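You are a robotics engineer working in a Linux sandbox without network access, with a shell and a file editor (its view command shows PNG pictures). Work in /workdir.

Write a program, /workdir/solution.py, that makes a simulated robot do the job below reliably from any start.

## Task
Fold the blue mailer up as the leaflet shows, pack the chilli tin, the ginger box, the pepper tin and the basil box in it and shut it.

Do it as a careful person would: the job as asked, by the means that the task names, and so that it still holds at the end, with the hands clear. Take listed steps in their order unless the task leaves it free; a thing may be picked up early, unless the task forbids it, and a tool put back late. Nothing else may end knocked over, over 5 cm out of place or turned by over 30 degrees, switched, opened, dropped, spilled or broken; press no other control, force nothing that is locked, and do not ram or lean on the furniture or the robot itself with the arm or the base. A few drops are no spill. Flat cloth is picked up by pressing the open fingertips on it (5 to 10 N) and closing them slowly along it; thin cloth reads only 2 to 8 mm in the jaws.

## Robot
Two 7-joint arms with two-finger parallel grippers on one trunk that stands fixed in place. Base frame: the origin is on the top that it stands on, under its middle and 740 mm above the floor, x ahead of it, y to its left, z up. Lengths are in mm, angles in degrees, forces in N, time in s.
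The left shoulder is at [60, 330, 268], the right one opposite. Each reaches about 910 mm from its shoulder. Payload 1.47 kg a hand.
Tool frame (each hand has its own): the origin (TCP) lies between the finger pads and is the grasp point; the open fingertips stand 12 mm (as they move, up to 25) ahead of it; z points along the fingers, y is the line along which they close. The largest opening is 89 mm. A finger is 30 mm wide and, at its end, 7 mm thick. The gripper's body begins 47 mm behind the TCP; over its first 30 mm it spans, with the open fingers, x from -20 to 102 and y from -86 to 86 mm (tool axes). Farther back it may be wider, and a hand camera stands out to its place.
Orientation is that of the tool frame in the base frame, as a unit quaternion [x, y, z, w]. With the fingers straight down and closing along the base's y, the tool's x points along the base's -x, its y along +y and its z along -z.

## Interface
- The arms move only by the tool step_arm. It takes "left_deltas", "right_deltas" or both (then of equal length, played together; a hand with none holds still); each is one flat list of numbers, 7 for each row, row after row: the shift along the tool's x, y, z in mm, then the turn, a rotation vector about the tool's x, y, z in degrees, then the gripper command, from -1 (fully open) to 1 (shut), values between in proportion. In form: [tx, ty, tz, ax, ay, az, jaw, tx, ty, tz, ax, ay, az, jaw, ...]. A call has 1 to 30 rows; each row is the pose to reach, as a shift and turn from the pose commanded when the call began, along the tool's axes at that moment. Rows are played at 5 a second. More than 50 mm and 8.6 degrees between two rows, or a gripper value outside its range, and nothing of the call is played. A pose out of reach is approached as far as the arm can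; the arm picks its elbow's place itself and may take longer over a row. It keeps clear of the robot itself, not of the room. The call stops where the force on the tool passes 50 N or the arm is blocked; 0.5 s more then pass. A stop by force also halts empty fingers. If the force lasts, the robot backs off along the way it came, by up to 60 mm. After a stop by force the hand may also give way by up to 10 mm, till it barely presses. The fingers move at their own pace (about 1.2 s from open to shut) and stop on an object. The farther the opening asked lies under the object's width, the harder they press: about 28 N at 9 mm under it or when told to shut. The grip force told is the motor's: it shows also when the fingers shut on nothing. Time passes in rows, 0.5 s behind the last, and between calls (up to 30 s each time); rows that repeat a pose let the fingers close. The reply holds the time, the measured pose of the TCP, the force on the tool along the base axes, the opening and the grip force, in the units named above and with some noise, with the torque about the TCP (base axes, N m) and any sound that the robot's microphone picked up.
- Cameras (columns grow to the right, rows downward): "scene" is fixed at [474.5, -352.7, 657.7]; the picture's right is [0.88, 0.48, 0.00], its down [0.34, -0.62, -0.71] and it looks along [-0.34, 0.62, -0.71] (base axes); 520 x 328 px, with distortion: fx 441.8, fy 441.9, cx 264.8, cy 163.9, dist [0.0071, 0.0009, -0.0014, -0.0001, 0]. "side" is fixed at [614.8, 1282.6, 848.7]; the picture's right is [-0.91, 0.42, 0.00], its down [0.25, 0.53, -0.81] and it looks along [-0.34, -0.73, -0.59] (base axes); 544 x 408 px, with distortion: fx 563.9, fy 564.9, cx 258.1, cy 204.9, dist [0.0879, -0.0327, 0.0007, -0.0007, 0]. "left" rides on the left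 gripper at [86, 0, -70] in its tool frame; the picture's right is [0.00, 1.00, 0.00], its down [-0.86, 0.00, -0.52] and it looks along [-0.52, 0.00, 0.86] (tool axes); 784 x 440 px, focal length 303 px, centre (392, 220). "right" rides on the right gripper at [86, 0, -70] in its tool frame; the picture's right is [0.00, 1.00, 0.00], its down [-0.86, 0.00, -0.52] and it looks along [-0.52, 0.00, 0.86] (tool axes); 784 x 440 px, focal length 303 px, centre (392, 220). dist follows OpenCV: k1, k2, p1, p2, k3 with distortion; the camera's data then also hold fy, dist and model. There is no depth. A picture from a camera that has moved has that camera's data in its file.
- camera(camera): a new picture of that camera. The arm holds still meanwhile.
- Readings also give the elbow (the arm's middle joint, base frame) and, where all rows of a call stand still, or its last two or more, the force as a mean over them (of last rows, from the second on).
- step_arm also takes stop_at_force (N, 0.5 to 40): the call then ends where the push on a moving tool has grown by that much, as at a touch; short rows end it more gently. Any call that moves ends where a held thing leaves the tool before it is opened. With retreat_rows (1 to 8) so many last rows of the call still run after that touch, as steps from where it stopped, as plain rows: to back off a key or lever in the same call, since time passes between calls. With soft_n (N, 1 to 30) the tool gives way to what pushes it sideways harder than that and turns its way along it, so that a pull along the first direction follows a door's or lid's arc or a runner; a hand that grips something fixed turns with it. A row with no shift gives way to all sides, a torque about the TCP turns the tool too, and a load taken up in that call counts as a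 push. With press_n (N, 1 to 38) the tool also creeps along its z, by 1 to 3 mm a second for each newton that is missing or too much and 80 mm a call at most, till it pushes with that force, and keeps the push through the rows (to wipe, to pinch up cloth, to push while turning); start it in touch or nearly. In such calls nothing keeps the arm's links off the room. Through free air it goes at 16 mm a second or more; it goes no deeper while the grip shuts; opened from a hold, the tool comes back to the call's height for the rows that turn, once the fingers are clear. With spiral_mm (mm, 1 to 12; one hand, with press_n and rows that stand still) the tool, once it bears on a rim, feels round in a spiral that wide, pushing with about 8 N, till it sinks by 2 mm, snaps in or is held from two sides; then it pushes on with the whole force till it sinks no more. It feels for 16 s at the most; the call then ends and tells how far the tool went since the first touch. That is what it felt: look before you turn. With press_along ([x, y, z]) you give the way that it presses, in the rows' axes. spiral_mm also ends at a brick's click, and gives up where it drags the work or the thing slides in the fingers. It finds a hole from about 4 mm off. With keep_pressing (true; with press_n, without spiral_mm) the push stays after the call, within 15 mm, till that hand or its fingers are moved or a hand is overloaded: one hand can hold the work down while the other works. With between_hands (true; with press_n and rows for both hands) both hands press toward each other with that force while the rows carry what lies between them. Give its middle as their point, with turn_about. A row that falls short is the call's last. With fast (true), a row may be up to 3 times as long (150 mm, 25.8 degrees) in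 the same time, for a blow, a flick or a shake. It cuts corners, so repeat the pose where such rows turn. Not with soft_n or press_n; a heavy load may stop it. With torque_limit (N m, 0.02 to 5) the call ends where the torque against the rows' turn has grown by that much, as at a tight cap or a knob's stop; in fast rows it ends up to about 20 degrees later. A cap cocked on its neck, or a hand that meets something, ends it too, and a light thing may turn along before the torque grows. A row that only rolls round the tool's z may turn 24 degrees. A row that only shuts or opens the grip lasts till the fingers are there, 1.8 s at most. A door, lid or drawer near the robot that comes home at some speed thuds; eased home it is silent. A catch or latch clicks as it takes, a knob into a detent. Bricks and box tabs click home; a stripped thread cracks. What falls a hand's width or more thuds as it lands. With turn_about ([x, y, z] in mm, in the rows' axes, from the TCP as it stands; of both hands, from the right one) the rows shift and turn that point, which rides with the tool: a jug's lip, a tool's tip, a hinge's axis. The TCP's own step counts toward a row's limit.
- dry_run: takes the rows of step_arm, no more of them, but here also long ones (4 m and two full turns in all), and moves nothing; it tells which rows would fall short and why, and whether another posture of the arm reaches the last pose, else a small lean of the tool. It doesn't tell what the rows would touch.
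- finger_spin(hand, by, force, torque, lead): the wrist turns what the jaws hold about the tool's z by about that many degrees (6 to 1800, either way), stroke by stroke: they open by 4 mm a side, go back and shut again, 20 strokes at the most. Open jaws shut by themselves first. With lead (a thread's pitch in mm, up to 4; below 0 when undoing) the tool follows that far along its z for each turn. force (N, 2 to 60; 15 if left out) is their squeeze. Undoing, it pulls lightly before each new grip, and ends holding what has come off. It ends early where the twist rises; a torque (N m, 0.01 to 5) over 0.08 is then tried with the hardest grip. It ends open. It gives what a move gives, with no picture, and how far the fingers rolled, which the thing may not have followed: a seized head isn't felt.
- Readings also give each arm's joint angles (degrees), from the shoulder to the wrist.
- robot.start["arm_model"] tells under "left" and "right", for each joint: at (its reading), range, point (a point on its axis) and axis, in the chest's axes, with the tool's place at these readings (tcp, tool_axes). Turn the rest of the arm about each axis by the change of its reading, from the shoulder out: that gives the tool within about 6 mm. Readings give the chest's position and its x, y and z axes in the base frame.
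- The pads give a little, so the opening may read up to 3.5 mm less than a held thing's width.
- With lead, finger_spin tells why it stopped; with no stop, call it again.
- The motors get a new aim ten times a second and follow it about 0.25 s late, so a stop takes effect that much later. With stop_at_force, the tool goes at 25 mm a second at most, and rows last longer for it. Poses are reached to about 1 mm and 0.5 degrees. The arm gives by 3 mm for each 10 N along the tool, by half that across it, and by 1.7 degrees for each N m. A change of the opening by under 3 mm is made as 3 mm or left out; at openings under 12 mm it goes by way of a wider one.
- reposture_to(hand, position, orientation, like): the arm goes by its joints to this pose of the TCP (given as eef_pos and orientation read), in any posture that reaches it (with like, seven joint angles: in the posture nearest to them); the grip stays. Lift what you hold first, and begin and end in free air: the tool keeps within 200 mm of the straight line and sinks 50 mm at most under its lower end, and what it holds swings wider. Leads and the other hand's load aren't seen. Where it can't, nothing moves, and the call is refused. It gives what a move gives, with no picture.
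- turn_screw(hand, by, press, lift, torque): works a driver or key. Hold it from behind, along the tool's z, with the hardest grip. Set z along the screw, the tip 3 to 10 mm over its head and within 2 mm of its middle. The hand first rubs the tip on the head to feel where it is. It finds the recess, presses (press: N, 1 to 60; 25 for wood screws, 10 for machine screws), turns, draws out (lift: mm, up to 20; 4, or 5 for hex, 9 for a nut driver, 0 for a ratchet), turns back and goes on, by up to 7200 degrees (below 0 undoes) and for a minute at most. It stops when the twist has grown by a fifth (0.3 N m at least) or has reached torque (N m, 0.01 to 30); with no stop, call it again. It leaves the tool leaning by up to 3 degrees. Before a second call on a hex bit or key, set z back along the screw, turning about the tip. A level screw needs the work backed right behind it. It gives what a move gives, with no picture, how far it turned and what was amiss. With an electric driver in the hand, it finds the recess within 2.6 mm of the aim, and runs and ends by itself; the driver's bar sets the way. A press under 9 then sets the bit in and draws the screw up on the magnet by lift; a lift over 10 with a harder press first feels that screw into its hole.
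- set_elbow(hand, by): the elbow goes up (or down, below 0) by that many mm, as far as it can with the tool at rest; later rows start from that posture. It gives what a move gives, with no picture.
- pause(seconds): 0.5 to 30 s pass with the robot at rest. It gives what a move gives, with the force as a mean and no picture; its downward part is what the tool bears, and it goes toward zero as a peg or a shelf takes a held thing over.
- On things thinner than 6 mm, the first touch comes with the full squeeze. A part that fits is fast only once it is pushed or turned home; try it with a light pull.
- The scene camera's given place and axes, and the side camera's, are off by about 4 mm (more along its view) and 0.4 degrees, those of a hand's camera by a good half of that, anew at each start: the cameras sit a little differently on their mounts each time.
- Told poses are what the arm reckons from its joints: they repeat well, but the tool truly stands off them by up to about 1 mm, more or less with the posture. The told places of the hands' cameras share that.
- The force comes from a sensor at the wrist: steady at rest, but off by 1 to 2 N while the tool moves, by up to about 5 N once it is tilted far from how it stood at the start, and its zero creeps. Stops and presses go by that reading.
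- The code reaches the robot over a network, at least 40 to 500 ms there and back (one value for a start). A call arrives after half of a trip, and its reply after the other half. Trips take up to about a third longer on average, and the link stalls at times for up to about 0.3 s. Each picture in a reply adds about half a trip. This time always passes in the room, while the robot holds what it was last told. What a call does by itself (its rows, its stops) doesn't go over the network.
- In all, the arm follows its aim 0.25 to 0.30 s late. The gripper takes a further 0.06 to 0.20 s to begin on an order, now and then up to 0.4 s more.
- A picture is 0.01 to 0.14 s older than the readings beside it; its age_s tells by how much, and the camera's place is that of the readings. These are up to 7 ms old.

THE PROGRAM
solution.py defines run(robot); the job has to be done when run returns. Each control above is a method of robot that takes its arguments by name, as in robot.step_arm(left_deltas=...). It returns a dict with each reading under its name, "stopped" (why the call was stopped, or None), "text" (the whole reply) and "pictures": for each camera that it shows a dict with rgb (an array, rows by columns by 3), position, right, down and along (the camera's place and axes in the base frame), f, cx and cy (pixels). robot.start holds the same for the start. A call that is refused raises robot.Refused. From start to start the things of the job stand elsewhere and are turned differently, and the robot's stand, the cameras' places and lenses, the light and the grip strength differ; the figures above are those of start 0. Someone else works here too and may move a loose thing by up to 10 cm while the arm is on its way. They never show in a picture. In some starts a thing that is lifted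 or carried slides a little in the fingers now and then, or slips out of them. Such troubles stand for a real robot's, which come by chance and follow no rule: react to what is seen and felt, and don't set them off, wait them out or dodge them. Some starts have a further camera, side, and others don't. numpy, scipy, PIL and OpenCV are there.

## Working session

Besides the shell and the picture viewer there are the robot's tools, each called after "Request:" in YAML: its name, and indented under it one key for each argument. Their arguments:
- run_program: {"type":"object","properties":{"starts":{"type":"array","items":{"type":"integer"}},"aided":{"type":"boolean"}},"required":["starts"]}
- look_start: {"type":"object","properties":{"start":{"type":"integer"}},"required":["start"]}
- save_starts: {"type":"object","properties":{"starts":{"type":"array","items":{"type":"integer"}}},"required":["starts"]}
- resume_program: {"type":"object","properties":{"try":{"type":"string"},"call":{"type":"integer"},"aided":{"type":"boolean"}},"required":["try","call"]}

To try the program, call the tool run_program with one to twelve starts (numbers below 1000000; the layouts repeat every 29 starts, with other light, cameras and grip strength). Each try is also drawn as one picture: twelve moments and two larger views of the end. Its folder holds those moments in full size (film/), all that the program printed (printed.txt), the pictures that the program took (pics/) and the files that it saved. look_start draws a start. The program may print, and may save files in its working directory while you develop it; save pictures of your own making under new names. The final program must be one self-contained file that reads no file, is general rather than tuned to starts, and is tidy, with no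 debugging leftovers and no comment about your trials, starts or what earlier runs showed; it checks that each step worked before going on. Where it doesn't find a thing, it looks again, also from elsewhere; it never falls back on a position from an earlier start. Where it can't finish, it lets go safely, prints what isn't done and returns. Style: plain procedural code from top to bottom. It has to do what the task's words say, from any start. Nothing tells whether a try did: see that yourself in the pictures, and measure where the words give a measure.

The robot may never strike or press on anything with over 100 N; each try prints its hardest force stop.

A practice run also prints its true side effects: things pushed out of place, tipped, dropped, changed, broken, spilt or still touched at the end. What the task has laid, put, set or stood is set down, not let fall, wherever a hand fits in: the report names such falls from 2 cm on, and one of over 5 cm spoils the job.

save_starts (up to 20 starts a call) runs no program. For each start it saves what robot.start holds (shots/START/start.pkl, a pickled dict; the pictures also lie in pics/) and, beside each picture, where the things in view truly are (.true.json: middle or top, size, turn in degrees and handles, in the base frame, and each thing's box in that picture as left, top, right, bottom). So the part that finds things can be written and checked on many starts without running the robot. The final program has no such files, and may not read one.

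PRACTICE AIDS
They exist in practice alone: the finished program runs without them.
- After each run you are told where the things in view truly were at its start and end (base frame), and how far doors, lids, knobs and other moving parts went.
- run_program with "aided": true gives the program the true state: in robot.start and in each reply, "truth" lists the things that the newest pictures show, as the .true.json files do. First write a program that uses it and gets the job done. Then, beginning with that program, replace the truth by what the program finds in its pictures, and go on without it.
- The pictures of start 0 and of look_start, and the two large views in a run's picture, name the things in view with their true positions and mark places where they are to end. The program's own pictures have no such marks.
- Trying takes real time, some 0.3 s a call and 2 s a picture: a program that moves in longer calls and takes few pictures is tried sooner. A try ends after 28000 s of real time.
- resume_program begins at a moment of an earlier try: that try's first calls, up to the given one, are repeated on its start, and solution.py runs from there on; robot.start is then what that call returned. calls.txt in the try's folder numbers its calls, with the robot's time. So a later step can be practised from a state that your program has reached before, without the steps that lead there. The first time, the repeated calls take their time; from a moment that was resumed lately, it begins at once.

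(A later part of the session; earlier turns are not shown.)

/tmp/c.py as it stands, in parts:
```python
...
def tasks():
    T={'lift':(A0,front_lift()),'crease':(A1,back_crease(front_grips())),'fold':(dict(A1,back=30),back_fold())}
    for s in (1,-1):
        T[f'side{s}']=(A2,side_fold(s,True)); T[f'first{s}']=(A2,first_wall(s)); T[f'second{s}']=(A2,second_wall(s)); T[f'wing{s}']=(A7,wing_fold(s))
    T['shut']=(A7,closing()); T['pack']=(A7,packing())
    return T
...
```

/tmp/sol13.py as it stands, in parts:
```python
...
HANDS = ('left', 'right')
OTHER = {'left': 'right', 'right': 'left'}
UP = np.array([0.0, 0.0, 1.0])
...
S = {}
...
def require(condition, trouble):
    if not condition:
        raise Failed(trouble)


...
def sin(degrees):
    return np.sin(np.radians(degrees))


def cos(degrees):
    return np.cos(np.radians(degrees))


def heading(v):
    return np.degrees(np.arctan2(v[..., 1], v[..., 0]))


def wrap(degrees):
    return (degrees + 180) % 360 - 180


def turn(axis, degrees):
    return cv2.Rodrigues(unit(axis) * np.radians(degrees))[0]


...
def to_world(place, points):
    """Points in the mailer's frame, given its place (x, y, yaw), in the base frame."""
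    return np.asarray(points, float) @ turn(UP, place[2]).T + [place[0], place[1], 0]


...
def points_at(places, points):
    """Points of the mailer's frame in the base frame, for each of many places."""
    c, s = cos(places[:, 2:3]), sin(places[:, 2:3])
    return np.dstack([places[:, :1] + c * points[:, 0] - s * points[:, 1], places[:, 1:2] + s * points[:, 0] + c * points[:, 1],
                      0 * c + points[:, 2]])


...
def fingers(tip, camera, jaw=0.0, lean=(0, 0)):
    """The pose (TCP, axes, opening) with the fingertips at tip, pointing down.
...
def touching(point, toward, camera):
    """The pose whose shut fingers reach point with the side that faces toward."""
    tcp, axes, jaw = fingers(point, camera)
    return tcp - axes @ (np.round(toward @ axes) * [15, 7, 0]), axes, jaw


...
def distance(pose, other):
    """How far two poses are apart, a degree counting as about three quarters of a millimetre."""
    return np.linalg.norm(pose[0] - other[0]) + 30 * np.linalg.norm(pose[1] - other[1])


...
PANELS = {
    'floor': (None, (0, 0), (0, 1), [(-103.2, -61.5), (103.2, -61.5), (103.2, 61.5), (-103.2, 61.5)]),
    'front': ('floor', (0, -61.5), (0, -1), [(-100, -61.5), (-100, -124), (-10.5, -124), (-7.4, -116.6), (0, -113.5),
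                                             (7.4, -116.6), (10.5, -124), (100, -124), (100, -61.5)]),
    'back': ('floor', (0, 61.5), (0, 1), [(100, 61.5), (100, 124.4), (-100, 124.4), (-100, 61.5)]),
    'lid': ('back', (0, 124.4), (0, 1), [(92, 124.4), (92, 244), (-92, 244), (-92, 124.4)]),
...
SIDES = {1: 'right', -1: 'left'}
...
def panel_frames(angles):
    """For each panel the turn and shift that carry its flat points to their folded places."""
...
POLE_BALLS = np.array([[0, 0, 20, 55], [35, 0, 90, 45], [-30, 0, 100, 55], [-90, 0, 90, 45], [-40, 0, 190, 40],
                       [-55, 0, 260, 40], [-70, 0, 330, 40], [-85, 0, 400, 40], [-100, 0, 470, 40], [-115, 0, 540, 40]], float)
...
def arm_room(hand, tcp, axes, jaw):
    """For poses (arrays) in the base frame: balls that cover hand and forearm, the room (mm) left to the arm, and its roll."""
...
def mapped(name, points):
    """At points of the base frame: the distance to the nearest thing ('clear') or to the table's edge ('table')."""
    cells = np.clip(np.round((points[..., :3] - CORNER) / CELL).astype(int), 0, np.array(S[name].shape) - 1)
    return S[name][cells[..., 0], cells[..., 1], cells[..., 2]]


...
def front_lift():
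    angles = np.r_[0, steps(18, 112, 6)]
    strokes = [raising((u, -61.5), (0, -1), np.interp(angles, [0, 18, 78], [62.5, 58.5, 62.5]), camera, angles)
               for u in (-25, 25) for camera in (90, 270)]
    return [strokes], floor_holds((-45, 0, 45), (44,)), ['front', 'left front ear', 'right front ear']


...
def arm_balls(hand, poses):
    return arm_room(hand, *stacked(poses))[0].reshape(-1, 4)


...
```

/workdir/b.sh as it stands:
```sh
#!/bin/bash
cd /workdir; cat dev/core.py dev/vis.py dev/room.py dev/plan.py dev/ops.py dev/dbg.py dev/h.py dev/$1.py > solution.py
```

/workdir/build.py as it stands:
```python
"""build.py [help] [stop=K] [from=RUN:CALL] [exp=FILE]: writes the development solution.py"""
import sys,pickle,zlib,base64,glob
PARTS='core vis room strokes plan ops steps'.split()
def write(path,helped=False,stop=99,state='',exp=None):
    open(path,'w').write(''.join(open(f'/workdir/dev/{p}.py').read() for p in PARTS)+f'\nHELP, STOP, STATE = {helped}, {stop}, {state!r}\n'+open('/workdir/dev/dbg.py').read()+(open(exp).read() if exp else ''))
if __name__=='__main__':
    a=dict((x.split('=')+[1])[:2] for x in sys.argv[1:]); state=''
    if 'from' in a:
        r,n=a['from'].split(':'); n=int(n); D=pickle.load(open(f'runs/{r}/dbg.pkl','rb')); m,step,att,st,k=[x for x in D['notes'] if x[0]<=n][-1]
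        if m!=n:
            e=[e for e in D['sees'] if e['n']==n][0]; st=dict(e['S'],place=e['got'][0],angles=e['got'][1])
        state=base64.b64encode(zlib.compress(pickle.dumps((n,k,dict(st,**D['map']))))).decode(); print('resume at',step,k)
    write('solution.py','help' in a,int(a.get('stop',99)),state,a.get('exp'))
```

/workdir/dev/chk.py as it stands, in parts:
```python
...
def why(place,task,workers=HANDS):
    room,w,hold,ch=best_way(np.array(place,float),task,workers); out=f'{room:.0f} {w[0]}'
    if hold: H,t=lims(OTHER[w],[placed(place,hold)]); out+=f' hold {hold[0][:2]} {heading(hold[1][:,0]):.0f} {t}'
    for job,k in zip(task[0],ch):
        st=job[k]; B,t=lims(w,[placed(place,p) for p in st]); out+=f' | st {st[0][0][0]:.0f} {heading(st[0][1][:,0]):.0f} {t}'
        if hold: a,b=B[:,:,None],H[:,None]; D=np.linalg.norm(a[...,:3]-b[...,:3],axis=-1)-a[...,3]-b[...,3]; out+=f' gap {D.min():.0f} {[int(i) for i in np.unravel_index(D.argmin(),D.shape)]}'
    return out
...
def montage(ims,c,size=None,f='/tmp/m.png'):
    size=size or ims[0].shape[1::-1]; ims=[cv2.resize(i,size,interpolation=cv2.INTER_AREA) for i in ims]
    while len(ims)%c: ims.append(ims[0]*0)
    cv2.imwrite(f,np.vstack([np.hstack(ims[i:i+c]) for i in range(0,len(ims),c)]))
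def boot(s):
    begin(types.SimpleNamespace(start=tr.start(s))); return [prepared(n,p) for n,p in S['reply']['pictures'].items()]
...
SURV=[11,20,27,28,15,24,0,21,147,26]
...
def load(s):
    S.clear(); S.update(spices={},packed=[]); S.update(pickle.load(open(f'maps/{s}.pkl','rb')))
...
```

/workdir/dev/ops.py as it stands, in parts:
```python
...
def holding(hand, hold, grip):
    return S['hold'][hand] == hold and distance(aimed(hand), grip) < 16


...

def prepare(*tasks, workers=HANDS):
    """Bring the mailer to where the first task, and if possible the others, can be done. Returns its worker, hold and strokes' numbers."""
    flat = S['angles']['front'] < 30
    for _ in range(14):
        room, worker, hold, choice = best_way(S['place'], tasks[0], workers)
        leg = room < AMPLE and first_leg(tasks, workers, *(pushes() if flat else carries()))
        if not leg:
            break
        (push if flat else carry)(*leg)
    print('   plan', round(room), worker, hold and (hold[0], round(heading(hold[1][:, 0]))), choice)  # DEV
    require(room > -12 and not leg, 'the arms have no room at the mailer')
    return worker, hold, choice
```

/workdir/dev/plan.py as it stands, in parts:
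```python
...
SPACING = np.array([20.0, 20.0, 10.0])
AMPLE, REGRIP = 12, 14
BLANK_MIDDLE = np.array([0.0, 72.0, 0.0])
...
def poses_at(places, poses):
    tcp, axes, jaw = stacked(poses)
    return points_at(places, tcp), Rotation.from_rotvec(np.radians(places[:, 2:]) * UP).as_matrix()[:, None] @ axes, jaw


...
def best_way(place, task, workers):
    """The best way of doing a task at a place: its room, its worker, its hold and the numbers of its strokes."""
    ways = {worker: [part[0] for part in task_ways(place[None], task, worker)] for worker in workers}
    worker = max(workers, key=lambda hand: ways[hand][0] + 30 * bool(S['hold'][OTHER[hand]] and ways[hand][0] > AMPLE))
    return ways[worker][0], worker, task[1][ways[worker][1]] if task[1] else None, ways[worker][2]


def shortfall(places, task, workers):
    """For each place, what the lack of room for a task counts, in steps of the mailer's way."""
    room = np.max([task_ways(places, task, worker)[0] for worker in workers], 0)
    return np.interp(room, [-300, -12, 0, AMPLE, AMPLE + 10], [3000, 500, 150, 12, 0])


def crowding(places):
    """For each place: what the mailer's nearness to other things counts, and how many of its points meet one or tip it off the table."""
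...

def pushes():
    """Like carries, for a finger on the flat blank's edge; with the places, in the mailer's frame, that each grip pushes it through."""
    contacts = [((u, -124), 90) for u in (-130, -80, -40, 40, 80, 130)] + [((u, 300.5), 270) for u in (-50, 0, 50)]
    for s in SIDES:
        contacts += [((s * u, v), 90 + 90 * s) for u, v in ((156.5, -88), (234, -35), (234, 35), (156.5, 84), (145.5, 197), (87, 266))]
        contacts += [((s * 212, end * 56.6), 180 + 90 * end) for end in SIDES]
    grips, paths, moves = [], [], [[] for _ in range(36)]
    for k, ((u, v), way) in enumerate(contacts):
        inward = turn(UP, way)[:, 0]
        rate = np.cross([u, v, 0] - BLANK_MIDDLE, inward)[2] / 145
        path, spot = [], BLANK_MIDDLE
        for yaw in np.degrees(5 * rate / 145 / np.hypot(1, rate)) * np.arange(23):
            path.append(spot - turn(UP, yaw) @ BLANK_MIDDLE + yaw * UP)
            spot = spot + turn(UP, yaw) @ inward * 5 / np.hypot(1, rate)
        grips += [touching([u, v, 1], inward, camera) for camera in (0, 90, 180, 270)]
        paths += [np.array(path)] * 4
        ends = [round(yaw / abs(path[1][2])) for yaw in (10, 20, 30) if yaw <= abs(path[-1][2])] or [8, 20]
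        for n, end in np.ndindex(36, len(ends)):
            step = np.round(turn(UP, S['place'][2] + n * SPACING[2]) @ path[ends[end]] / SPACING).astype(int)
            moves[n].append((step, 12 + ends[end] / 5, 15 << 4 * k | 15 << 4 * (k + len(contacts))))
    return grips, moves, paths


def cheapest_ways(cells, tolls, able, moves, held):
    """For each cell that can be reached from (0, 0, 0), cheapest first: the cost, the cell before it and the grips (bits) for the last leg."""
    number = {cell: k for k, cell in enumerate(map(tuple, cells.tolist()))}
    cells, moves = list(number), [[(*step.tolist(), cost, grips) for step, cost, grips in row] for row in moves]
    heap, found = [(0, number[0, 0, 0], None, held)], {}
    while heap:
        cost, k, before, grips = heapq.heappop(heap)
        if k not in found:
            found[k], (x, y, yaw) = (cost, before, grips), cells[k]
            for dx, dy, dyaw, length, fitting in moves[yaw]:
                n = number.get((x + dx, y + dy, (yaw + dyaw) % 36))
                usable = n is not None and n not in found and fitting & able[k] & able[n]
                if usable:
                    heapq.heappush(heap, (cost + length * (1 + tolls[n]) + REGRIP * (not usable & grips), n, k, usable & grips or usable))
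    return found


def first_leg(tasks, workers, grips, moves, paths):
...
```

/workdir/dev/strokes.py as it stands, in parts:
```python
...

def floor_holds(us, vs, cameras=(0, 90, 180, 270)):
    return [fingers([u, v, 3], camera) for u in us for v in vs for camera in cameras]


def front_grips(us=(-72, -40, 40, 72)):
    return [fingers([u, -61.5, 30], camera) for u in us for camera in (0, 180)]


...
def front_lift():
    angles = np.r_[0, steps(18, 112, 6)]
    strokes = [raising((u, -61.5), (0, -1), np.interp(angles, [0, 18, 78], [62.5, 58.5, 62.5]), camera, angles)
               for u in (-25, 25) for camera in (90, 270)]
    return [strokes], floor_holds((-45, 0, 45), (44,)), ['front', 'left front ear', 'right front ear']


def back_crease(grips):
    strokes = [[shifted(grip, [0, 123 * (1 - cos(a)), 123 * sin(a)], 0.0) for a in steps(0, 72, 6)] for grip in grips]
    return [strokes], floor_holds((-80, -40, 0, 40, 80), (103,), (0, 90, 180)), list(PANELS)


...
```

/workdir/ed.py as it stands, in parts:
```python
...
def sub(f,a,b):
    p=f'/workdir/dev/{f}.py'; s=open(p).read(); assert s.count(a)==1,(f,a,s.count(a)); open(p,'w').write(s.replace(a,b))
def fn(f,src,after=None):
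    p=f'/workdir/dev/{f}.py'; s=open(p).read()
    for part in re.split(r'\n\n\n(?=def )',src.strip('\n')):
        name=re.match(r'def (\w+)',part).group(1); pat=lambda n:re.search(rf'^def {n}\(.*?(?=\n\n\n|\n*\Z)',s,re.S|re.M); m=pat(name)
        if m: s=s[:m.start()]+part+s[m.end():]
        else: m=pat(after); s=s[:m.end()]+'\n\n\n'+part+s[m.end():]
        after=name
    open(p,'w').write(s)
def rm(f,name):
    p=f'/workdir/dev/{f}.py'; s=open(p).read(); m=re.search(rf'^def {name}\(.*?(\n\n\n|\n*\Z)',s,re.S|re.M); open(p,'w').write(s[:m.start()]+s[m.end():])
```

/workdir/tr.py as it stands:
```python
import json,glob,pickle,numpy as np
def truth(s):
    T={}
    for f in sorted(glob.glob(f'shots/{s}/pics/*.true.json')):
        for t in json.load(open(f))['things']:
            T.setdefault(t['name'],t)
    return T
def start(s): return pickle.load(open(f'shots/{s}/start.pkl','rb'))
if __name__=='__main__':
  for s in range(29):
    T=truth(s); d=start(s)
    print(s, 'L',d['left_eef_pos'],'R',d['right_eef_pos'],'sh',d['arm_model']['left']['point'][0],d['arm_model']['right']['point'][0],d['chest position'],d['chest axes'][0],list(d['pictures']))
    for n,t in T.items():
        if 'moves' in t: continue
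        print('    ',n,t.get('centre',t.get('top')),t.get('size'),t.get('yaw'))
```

```bash
cd /workdir && export OMP_NUM_THREADS=1 OPENBLAS_NUM_THREADS=1; cp -r dev dev_bak2; cat ed.py; cat > /tmp/e.py <<'E'
from ed import *
fn('dev/strokes.py','''
def leaning_holds(spots, lean=15):
    """Shut fingers that press on the card with a corner. Each spot is u, v and the heading toward which the hand leans."""
    return [fingers([u - 15 * cos(way), v - 15 * sin(way), 3 + 15 * sin(lean)], way + half, 0.0, (lean * cos(way), lean * sin(way)))
            for u, v, way in spots for half in (0, 180)]
''','floor_holds')
sub('dev/strokes.py',"""    return [strokes], floor_holds((-45, 0, 45), (44,)), ['front', 'left front ear', 'right front ear']""",
"""    holds = leaning_holds([(s * u, 48, 90 - s * way) for s in SIDES for u, way in ((35, 0), (55, 45), (60, 90))])
    return [strokes], floor_holds((-45, 45), (44,), (0, 180)) + holds, ['front', 'left front ear', 'right front ear']""")
sub('dev/strokes.py',"""    return [strokes], floor_holds((-80, -40, 0, 40, 80), (103,), (0, 90, 180)), list(PANELS)""",
"""    holds = leaning_holds([(s * u, 108, 90 - s * way) for s in SIDES for u, way in ((30, 0), (70, 45), (80, 75))])
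    return [strokes], floor_holds((-70, 0, 70), (103,), (0, 90, 180)) + holds[::2], list(PANELS)""")
rm('dev/plan.py','carries')
fn('dev/plan.py','''
def pushes():
    """For each way of pushing the flat blank by its edge: the grips for it, and the places, in the blank's frame, that it goes through."""
    contacts = [((u, -124), 90) for u in (-130, -80, -40, 40, 80, 130)] + [((u, 300.5), 270) for u in (-50, 0, 50)]
    for s in SIDES:
        contacts += [((s * u, v), 90 + 90 * s) for u, v in ((156.5, -88), (234, -35), (234, 35), (156.5, 84), (145.5, 197), (87, 266))]
        contacts += [((s * 212, end * 56.6), 180 + 90 * end) for end in SIDES]
    for (u, v), way in contacts:
        inward = turn(UP, way)[:, 0]
        rate = np.cross([u, v, 0] - BLANK_MIDDLE, inward)[2] / 145
        path, spot = [], BLANK_MIDDLE
        for yaw in np.degrees(5 * rate / 145 / np.hypot(1, rate)) * np.arange(23):
            path.append(spot - turn(UP, yaw) @ BLANK_MIDDLE + yaw * UP)
            spot = spot + turn(UP, yaw) @ inward * 5 / np.hypot(1, rate)
        for end in (8, 15, 23):
            yield [touching([u, v, 1], inward, camera) for camera in (0, 90, 180, 270)], np.array(path[:end])


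def plan_pushes(task):
    """The fewest pushes, each a hand, a grip and some places, that bring the flat blank to a place with room for a task."""
    places, plans, seen, best = S['place'][None], [[]], set(), (np.inf, [])
    for depth in range(8):
        tolls, clashes = crowding(places)
        totals = PUSH * depth + 4 * tolls + np.hstack([shortfall(places[k:k + 32], task, HANDS) for k in range(0, len(places), 32)])
        if totals.min() < best[0]:
            best = totals.min(), plans[totals.argmin()]
        longer = []
        for grips, path in pushes() if best[0] > PUSH * (depth + 1.5) else ():
            paths = points_at(places, path) + places[:, None] * UP
            cells = [tuple(cell) for cell in np.round(paths[:, -1] / SPACING / 1.5) % [999, 999, 24]]
            ks = np.flatnonzero([cell not in seen for cell in cells])
            if len(ks):
                rooms = np.min([np.hstack([arm_room(hand, *poses_at(paths[ks, end], grips))[1] for hand in HANDS]) for end in (0, -1)], 0)
                free = np.maximum(crowding(paths[ks, -1])[1], crowding(paths[ks, len(path) // 2])[1]) <= clashes[ks]
                for k, room in zip(ks[free], rooms[free]):
                    if room.max() > 4 + 4 * bool(depth) and cells[k] not in seen:
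                        seen.add(cells[k])
                        longer.append(plans[k] + [(HANDS[room.argmax() // 4], grips[room.argmax() % 4], paths[k])])
        print('   pushes', depth, len(places), round(totals.min()), places[totals.argmin()], round(time.process_time()))  # DEV
        if not longer:
            break
        places, plans = np.array([plan[-1][2][-1] for plan in longer]), longer
    return best[1]


def cheapest_ways(cells, tolls, able, held):
    """For each cell that can be reached from (0, 0, 0), cheapest first: the cost, the cell before it and the grips (bits) for the last leg."""
    number = {cell: k for k, cell in enumerate(map(tuple, cells.tolist()))}
    moves = [(*step.tolist(), np.linalg.norm(step * [1, 1, 1.2])) for step in np.argwhere(np.ones((3, 3, 3))) - 1 if step.any()]
    cells, heap, found = list(number), [(0, number[0, 0, 0], None, held)], {}
    while heap:
        cost, k, before, grips = heapq.heappop(heap)
        if k not in found:
            found[k], (x, y, yaw) = (cost, before, grips), cells[k]
            for dx, dy, dyaw, length in moves:
                n = number.get((x + dx, y + dy, (yaw + dyaw) % 36))
                usable = n is not None and n not in found and able[k] & able[n]
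                if usable:
                    heapq.heappush(heap, (cost + length * (1 + tolls[n]) + REGRIP * (not usable & grips), n, k, usable & grips or usable))
    return found


def plan_carry(tasks, workers):
    """The first leg, a hand, a grip on the front wall and some places, of the mailer's way to a better place for some tasks."""
    cells, grips = np.argwhere(np.ones((61, 91, 36))) - [30, 45, 0], front_grips()
    places = S['place'] + cells * SPACING
    cells = cells[(abs(places[:, 0] - 380) < 320) & (abs(places[:, 1]) < 520) & (mapped('table', places * [1, 1, 0]) > 10) | ~cells.any(1)]
    tolls, clashes = np.hstack([crowding(S['place'] + part * SPACING) for part in np.array_split(cells, 40)])
    free = clashes <= clashes[~cells.any(1)]
    cells, tolls = cells[free], (tolls + 3 * clashes)[free]
    places, holders = S['place'] + cells * SPACING, [(hand, grip) for hand in HANDS for grip in grips]
    rooms = np.vstack([np.hstack([arm_room(hand, *poses_at(places[k:k + 64], grips))[1] for hand in HANDS]) for k in range(0, len(places), 64)])
    held = sum(1 << k for k, (hand, grip) in enumerate(holders) if holding(hand, 'front', grip))
    able = [sum(1 << int(k) for k in np.flatnonzero(row > 10 * cell.any())) for row, cell in zip(rooms, cells)]
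    found = cheapest_ways(cells, tolls, able, held)
    order, best = list(found), (np.inf, None)
    for first in range(0, len(order), 16):
        ks = np.array(order[first:first + 16])
        totals = [found[k][0] + 3 * (k != order[0]) for k in ks] + 4 * tolls[ks]
        for n, task in enumerate(tasks):
            ks, totals = ks[totals < best[0]], totals[totals < best[0]]
            if len(ks):
                totals += np.minimum(shortfall(places[ks], task, HANDS if n else workers), 2 * REGRIP if n else np.inf)
        best = min([best, *zip(totals, ks)])
    way = [best[1]]
    while way[0] != order[0]:
        way.insert(0, found[way[0]][1])
    print('   way', len(cells), len(order), round(best[0]), round(found[best[1]][0]), len(way), places[way[-1]], round(time.process_time()))  # DEV
    if len(way) == 1:
        return []
    end = 1
    while end + 1 < len(way) and found[way[end]][2] & found[way[end + 1]][2]:
        end += 1
    _, worker, hold, choice = best_way(places[way[-1]], tasks[0], workers)
    next_grips = {worker: tasks[0][0][0][choice[0]][0], OTHER[worker]: hold or grips[0]}
    k = max((k for k in range(len(holders)) if found[way[end]][2] >> k & 1),
            key=lambda k: min(rooms[way[:end + 1], k].min(), 60) + 60 * (distance(holders[k][1], next_grips[holders[k][0]]) < 1))
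    return [(*holders[k], places[way[:end + 1]])]
''','pushes')
rm('dev/plan.py','first_leg')
sub('dev/plan.py',"AMPLE, REGRIP = 12, 14","AMPLE, REGRIP, PUSH = 12, 14, 25")
fn('dev/ops.py','''
def prepare(*tasks, workers=HANDS):
    """Bring the mailer to where the first task, and if possible the others, can be done. Returns its worker, hold and strokes' numbers."""
    flat = S['angles']['front'] < 30
    for _ in range(8):
        room, worker, hold, choice = best_way(S['place'], tasks[0], workers)
        legs = room < AMPLE and (plan_pushes(tasks[0]) if flat else plan_carry(tasks, workers))
        if not legs:
            break
        for hand, grip, places in legs:
            miss = S['place'] - places[0]
            if np.linalg.norm([miss[0], miss[1], 3 * wrap(miss[2])]) < 15:
                (push if flat else carry)(hand, grip, places + miss)
    print('   plan', round(room), worker, hold and (hold[0], round(heading(hold[1][:, 0]))), choice)  # DEV
    require(room > -12 and not legs, 'the arms have no room at the mailer')
    return worker, hold, choice
''')
E
python /tmp/e.py 2>&1 || PYTHONPATH=. python /tmp/e.py; grep -n "^def " dev/plan.py
```

```text
"""helpers for editing: sub(file, old, new), fn(file, source) replaces or adds a function"""
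import re
def sub(f,a,b):
    p=f'/workdir/dev/{f}.py'; s=open(p).read(); assert s.count(a)==1,(f,a,s.count(a)); open(p,'w').write(s.replace(a,b))
def fn(f,src,after=None):
    p=f'/workdir/dev/{f}.py'; s=open(p).read()
    for part in re.split(r'\n\n\n(?=def )',src.strip('\n')):
        name=re.match(r'def (\w+)',part).group(1); pat=lambda n:re.search(rf'^def {n}\(.*?(?=\n\n\n|\n*\Z)',s,re.S|re.M); m=pat(name)
        if m: s=s[:m.start()]+part+s[m.end():]
        else: m=pat(after); s=s[:m.end()]+'\n\n\n'+part+s[m.end():]
        after=name
    open(p,'w').write(s)
def rm(f,name):
    p=f'/workdir/dev/{f}.py'; s=open(p).read(); m=re.search(rf'^def {name}\(.*?(\n\n\n|\n*\Z)',s,re.S|re.M); open(p,'w').write(s[:m.start()]+s[m.end():])
Traceback (most recent call last):
  File "/tmp/e.py", line 2, in <module>
    fn('dev/strokes.py','''
    ~~^^^^^^^^^^^^^^^^^^^^^
  File "/workdir/ed.py", line 6, in fn
    p=f'/workdir/dev/{f}.py'; s=open(p).read()
                                ~~~~^^^
FileNotFoundError: [Errno 2] No such file or directory: '/workdir/dev/dev/strokes.py.py'
13:def poses_at(places, poses):
18:def from_feet(points):
23:def task_ways(places, task, worker):
45:def best_way(place, task, workers):
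52:def shortfall(places, task, workers):
58:def crowding(places):
70:def carries():
76:def pushes():
99:def cheapest_ways(cells, tolls, able, moves, held):
116:def first_leg(tasks, workers, grips, moves, paths):Traceback (most recent call last):
  File "/tmp/e.py", line 2, in <module>
    fn('dev/strokes.py','''
    ~~^^^^^^^^^^^^^^^^^^^^^
    def leaning_holds(spots, lean=15):
    ^^^^^^^^^^^^^^^^^^^^^^^^^^^^^^^^^^
    ...<2 lines>...
                for u, v, way in spots for half in (0, 180)]
                ^^^^^^^^^^^^^^^^^^^^^^^^^^^^^^^^^^^^^^^^^^^^
    ''','floor_holds')
    ^^^^^^^^^^^^^^^^^^
  File "/workdir/ed.py", line 6, in fn
    p=f'/workdir/dev/{f}.py'; s=open(p).read()
                                ~~~~^^^
FileNotFoundError: [Errno 2] No such file or directory: '/workdir/dev/dev/strokes.py.py'
```

```bash
cd /workdir && export OMP_NUM_THREADS=1 OPENBLAS_NUM_THREADS=1; sed -i -E "s#'dev/([a-z]+)\.py'#'\1'#g" /tmp/e.py; PYTHONPATH=. python /tmp/e.py; cat > /tmp/a.py <<'E'
exec(open('dev/chk.py').read())
for s in [11,15,20,27,28,25,6]:
    if s in SURV: load(s)
    else: boot(s)
    m=tr.truth(s)['blue mailer']; p=np.array([*m['centre'][:2],m['yaw']]); S['place']=p; print(s,p,why(p,front_lift()))
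    for h,g,P in plan_pushes(front_lift()): print('     ',h,g[0],P[-1])
E
python /tmp/a.py
```

```text
11 [ 111. -209.  -46.] -78 l hold [-49.  42.] 135 stand=11 | st -25 90 stand=-78 map=-14 gap -84 [17, 14, 14]
   pushes 0 1 1076 [ 111. -209.  -46.] 1
   pushes 1 12 859 [ 121.5 -228.1  -80.8] 1
   pushes 2 39 580 [ 116.3 -122.    18.3] 2
   pushes 3 56 289 [120.7 -75.5  43.2] 3
   pushes 4 47 339 [138.5 -92.3  42.6] 4
   pushes 5 33 657 [ 139.1 -116.5   31.1] 5
   pushes 6 9 473 [ 143.  -126.4   54.4] 5
   pushes 7 4 987 [32.9 81.9 50.9] 5
      left [ 94. 266.  26.] [  92.3 -197.8  -11.2]
      left [212.  -63.6  26. ] [ 130.  -131.8   24.7]
      left [ 130. -131.   26.] [120.7 -75.5  43.2]
15 [ 226. -252.   83.] -6 r hold [51.5 48. ] 180  | st 25 -90 j4=17 stand=9 table=-5 gap 19 [17, 8, 7]
   pushes 0 1 316 [ 226. -252.   83.] 6
   pushes 1 20 39 [ 209.1 -140.4  115.2] 6
      right [-171.5  -88.    26. ] [ 209.1 -140.4  115.2]
20 [ 153. -122.   12.] -13 l hold [-51.5  48. ] 180 j4=6 stand=-7 | st 25 -90 stand=10 gap -4 [3, 14, 14]
   pushes 0 1 510 [ 153. -122.   12.] 6
   pushes 1 19 41 [161.7 -46.5  47.9] 6
      left [212.  -63.6  26. ] [161.7 -46.5  47.9]
27 [ 498. -298.  112.] 4 r hold [51.5 48. ] 180  | st -25 -90  gap 3 [1, 15, 13]
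   pushes 0 1 107 [ 498. -298.  112.] 7
   pushes 1 29 30 [ 474.1 -235.5  109.7] 7
      right [-171.5   84.    26. ] [ 474.1 -235.5  109.7]
28 [ 149. -129.  -75.] -48 l hold [35.  39.5] 90  | st -25 -90 stand=-15 gap 14 [17, 13, 15]
   pushes 0 1 825 [ 149. -129.  -75.] 7
   pushes 1 10 657 [126.8 -87.4 -46.6] 8
   pushes 2 51 400 [ 198.4 -166.2 -126.2] 9
   pushes 3 176 406 [ 168.7 -155.8 -130.7] 10
   pushes 4 306 151 [206.9 -80.3  18.3] 12
   pushes 5 281 138 [182.7 -47.3  42.2] 13
      right [160.5 197.   26. ] [126.8 -87.4 -46.6]
      left [212.  -63.6  26. ] [173.2 -72.1 -23.8]
      right [-50.  307.5  26. ] [ 159.8 -176.3   -9.6]
      left [212.  -71.6  26. ] [ 187.6 -136.2   13.2]
      left [ 130. -139.   26.] [182.7 -47.3  42.2]
25 [159. 117.  64.] 12 l hold [-35.   39.5] 90  | st 25 -90  gap 24 [17, 14, 13]
   pushes 0 1 14 [159. 117.  64.] 13
6 [177. 145.  53.] 20 l hold [-49.  42.] 135  | st 25 -90  gap 41 [17, 8, 8]
   pushes 0 1 5 [177. 145.  53.] 13
```

```bash
cd /workdir && export OMP_NUM_THREADS=1 OPENBLAS_NUM_THREADS=1; cat >> dev/chk.py <<'E'
def plan_view(places=(),poses={},k=0.6):
    """top view: x up, y left"""
    P=lambda p:(int((700-p[1])*k),int((750-p[0])*k))
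    g=np.dstack([*np.meshgrid(750-np.arange(int(1000*k))/k,700-np.arange(int(1400*k))/k,indexing='ij'),np.zeros((int(1000*k),int(1400*k)))])
    im=np.full(g.shape,60,np.uint8); im[mapped('table',g)>0]=(170,200,220); im[mapped('clear',g)<0]=(60,60,200)
    for f in (POLE_BALLS[0],*S['shoulder'].values()): cv2.circle(im,P(f),int(63*k),(255,255,255),-1)
    for i,p in enumerate(places):
        F=panel_frames(S['angles'])
        for n,(_,_,_,o) in PANELS.items(): cv2.polylines(im,[np.int32([P(to_world(p,F[n][0]@[u,v,0]+F[n][1])) for u,v in o])],True,[(255,0,0),(0,150,0),(200,0,200),(0,120,255)][i%4],1)
    for h,pose in poses.items():
        for b in arm_balls(h,[pose]): cv2.circle(im,P(b),int(b[3]*k),(0,0,0) if h=='left' else (0,0,255),1)
    return im
E
cat > /tmp/a.py <<'E'
exec(open('dev/chk.py').read())
ims=[]
for s in [11,28]:
    load(s); m=tr.truth(s)['blue mailer']; p=np.array([*m['centre'][:2],m['yaw']]); ims.append(plan_view([p]))
for s in [11,28]: ims.append(cv2.imread(glob.glob(f'shots/{s}/pics/*scene.png')[0]))
montage(ims,2,(770,550))
E
python /tmp/a.py
```

```text
(no output)
```

View /tmp/m.png

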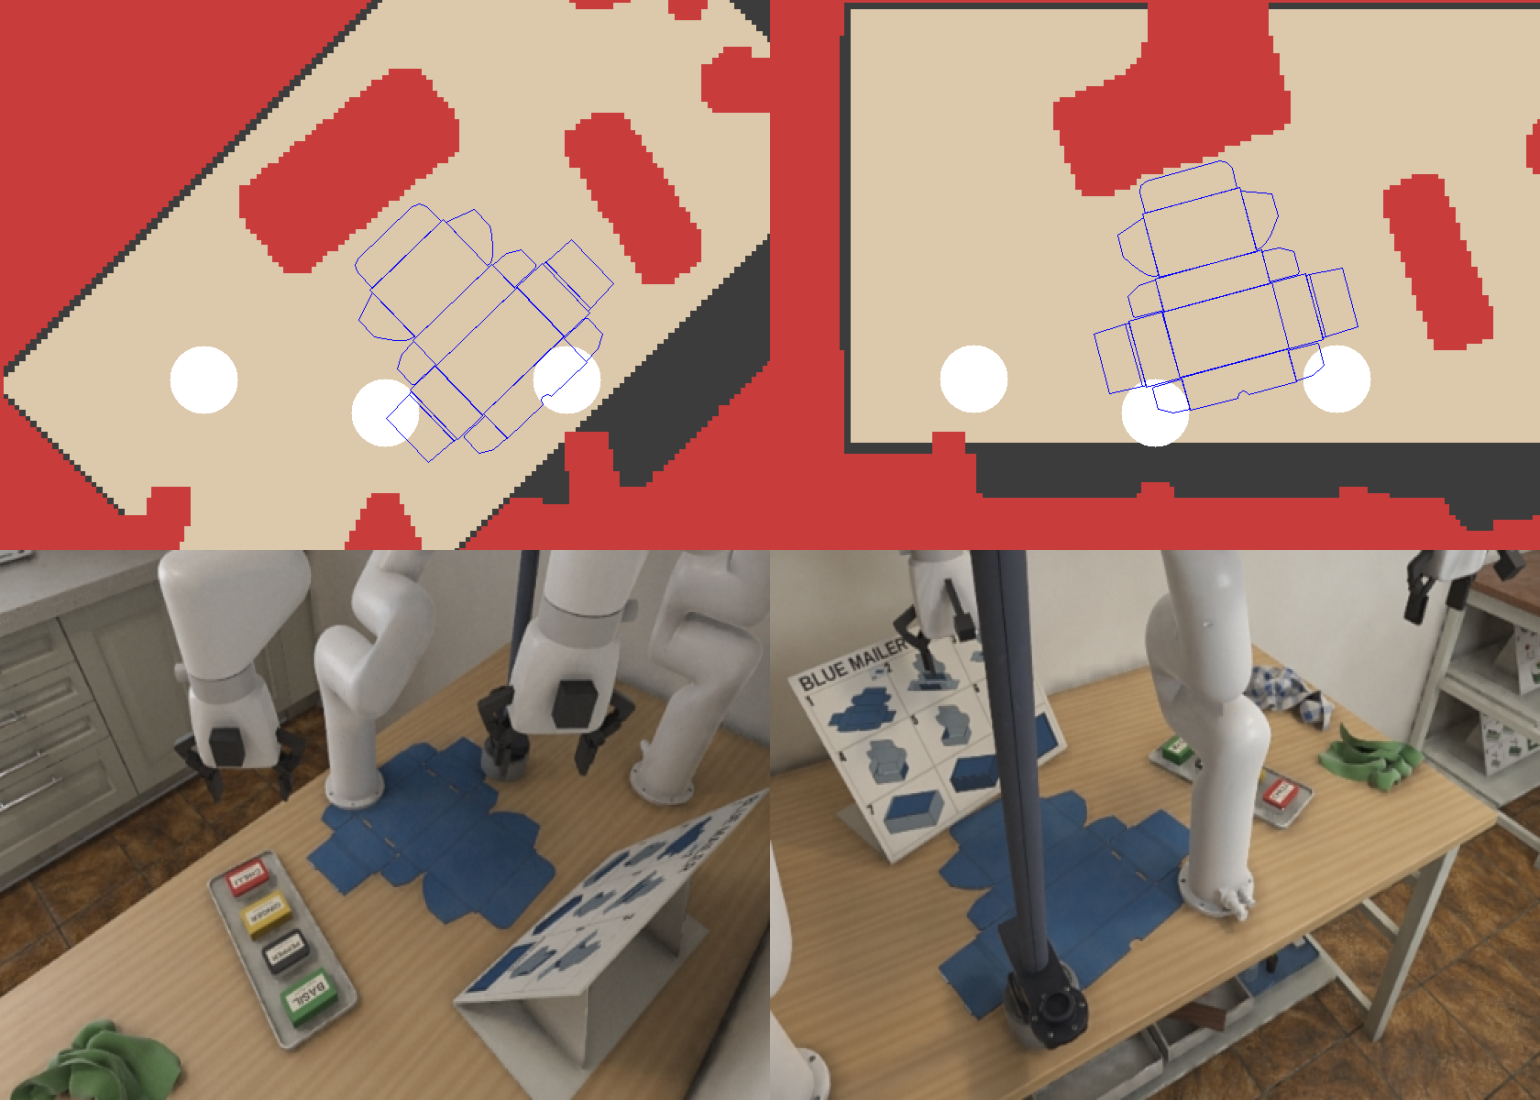

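```bash
cd /workdir && export OMP_NUM_THREADS=1 OPENBLAS_NUM_THREADS=1 PYTHONPATH=.; python - <<'E'
from ed import *
sub('plan',"np.round(paths[:, -1] / SPACING / 1.5) % [999, 999, 24]","np.round(paths[:, -1] / SPACING) % [999, 999, 36]")
sub('plan',"for depth in range(8):","for depth in range(12):")
E
cat > /tmp/a.py <<'E'
exec(open('dev/chk.py').read())
for s in [11,28]:
    if s in SURV: load(s)
    else: boot(s)
    m=tr.truth(s)['blue mailer']; p=np.array([*m['centre'][:2],m['yaw']]); S['place']=p; print(s,p,why(p,front_lift()))
    for h,g,P in plan_pushes(front_lift()): print('     ',h,g[0],P[-1])
E
python /tmp/a.py
```

```text
Traceback (most recent call last):
  File "/tmp/a.py", line 1, in <module>
    exec(open('dev/chk.py').read())
    ~~~~^^^^^^^^^^^^^^^^^^^^^^^^^^^
  File "<string>", line 3, in <module>
  File "/tmp/sol42.py", line 4, in <module>
    import cv2
ModuleNotFoundError: No module named 'cv2'
```

```bash
cd /workdir && export OMP_NUM_THREADS=1 OPENBLAS_NUM_THREADS=1; python /tmp/a.py
```

```text
11 [ 111. -209.  -46.] -78 l hold [-49.  42.] 135 stand=11 | st -25 90 stand=-78 map=-14 gap -84 [17, 14, 14]
   pushes 0 1 1076 [ 111. -209.  -46.] 1
   pushes 1 13 859 [ 121.5 -228.1  -80.8] 1
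   pushes 2 75 580 [ 116.3 -122.    18.3] 3
   pushes 3 161 580 [ 132.7 -107.4   36.1] 4
   pushes 4 152 254 [124.7 -79.9  45.3] 6
   pushes 5 108 582 [ 147.5 -111.7   17.3] 7
   pushes 6 60 256 [134.9 -87.9  54. ] 8
   pushes 7 35 370 [113.7 -60.9  45.8] 9
   pushes 8 41 306 [ 140.7 -105.3   71.7] 10
   pushes 9 54 242 [ 155.4 -120.6   69.7] 10
      left [ 94. 266.  26.] [  99.9 -200.5  -23.8]
      left [152.5 197.   26. ] [  85.7 -195.2  -14.8]
      right [-249.   35.   26.] [ 122.9 -204.   -11.4]
      left [212.  -63.6  26. ] [ 160.8 -138.2   24.5]
      right [ 50.  307.5  26. ] [ 173.1 -204.1   15.5]
      left [212.  -63.6  26. ] [ 179.6 -180.4   26.9]
      right [ 50.  315.5  26. ] [ 194.6 -245.7   17.9]
      left [212.  -63.6  26. ] [ 200.8 -197.2   40.7]
      left [ 130. -131.   26.] [ 155.4 -120.6   69.7]
28 [ 149. -129.  -75.] -48 l hold [35.  39.5] 90  | st -25 -90 stand=-15 gap 14 [17, 13, 15]
   pushes 0 1 825 [ 149. -129.  -75.] 10
   pushes 1 11 657 [126.8 -87.4 -46.6] 11
   pushes 2 83 400 [ 198.4 -166.2 -126.2] 12
   pushes 3 400 406 [ 168.7 -155.8 -130.7] 15
   pushes 4 955 151 [206.9 -80.3  18.3] 20
   pushes 5 978 134 [160.3 -15.9  59.9] 21
      right [160.5 197.   26. ] [126.8 -87.4 -46.6]
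      left [212.  -63.6  26. ] [195.8 -55.5 -10.7]
      right [  0.  307.5  26. ] [189.3 -89.9 -10.7]
      right [102. 266.  26.] [167.6 -91.5  24.1]
      left [212.  -63.6  26. ] [160.3 -15.9  59.9]
```

```bash
cd /workdir && export OMP_NUM_THREADS=1 OPENBLAS_NUM_THREADS=1; cat > /tmp/a.py <<'E'
exec(open('dev/chk.py').read())
load(11)
for p in ([124.7,-79.9,45.3],[155.4,-120.6,69.7],[134.9,-87.9,54]): print(p,why(p,front_lift()),crowding(np.array([p])))
P=np.array([[x,y,a] for x in range(60,400,20) for y in range(-400,300,20) for a in range(0,360,10)],float)
c=np.hstack([crowding(q)[1] for q in np.array_split(P,20)]); P=P[c<=0]; print(len(P))
sf=np.hstack([shortfall(P[k:k+32],front_lift(),HANDS) for k in range(0,len(P),32)])
o=np.argsort(sf)[:30]
for k in o: print(P[k],round(sf[k]),end='; ')
montage([plan_view([[155.4,-120.6,69.7]]),plan_view([P[o[0]]])],2)
E
python /tmp/a.py
```

```text
[124.7, -79.9, 45.3] 1 r hold [51.5 48. ] 0 stand=15 | st 25 -90 j4=13 stand=5 gap 19 [17, 8, 6] (array([2.5]), array([0.]))
[155.4, -120.6, 69.7] 15 r hold [-35.   39.5] 90  | st 25 -90  gap 32 [17, 14, 13] (array([2.1]), array([0.]))
[134.9, -87.9, 54] 5 r hold [51.5 48. ] 0 stand=8 | st 25 -90  gap 19 [17, 8, 6] (array([2.9]), array([0.]))
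1795
[ 240. -200.  100.] 0; [ 240. -180.  160.] 0; [ 240. -180.  100.] 0; [ 240. -180.   90.] 0; [ 240. -160.   90.] 0; [ 200. -120.  100.] 0; [ 220. -140.   90.] 0; [ 200. -140.  100.] 0; [ 220. -160.  100.] 0; [ 260. -200.   90.] 0; [ 260. -200.   80.] 0; [ 220. -160.  160.] 0; [ 220. -140.  160.] 1; [ 220. -160.   90.] 1; [ 180. -120.  100.] 2; [ 260. -180.   90.] 2; [ 260. -180.  100.] 2; [ 240. -200.   90.] 2; [ 240. -160.  160.] 3; [ 220. -140.  100.] 3; [ 200. -120.   90.] 3; [ 220. -180.  100.] 4; [ 220. -140.  170.] 4; [ 240. -180.   80.] 4; [ 180. -140.   70.] 5; [ 240. -160.  100.] 5; [ 160. -120.   70.] 5; [ 220. -180.  160.] 5; [ 240. -200.   80.] 5; [ 220. -180.   90.] 5; 
```

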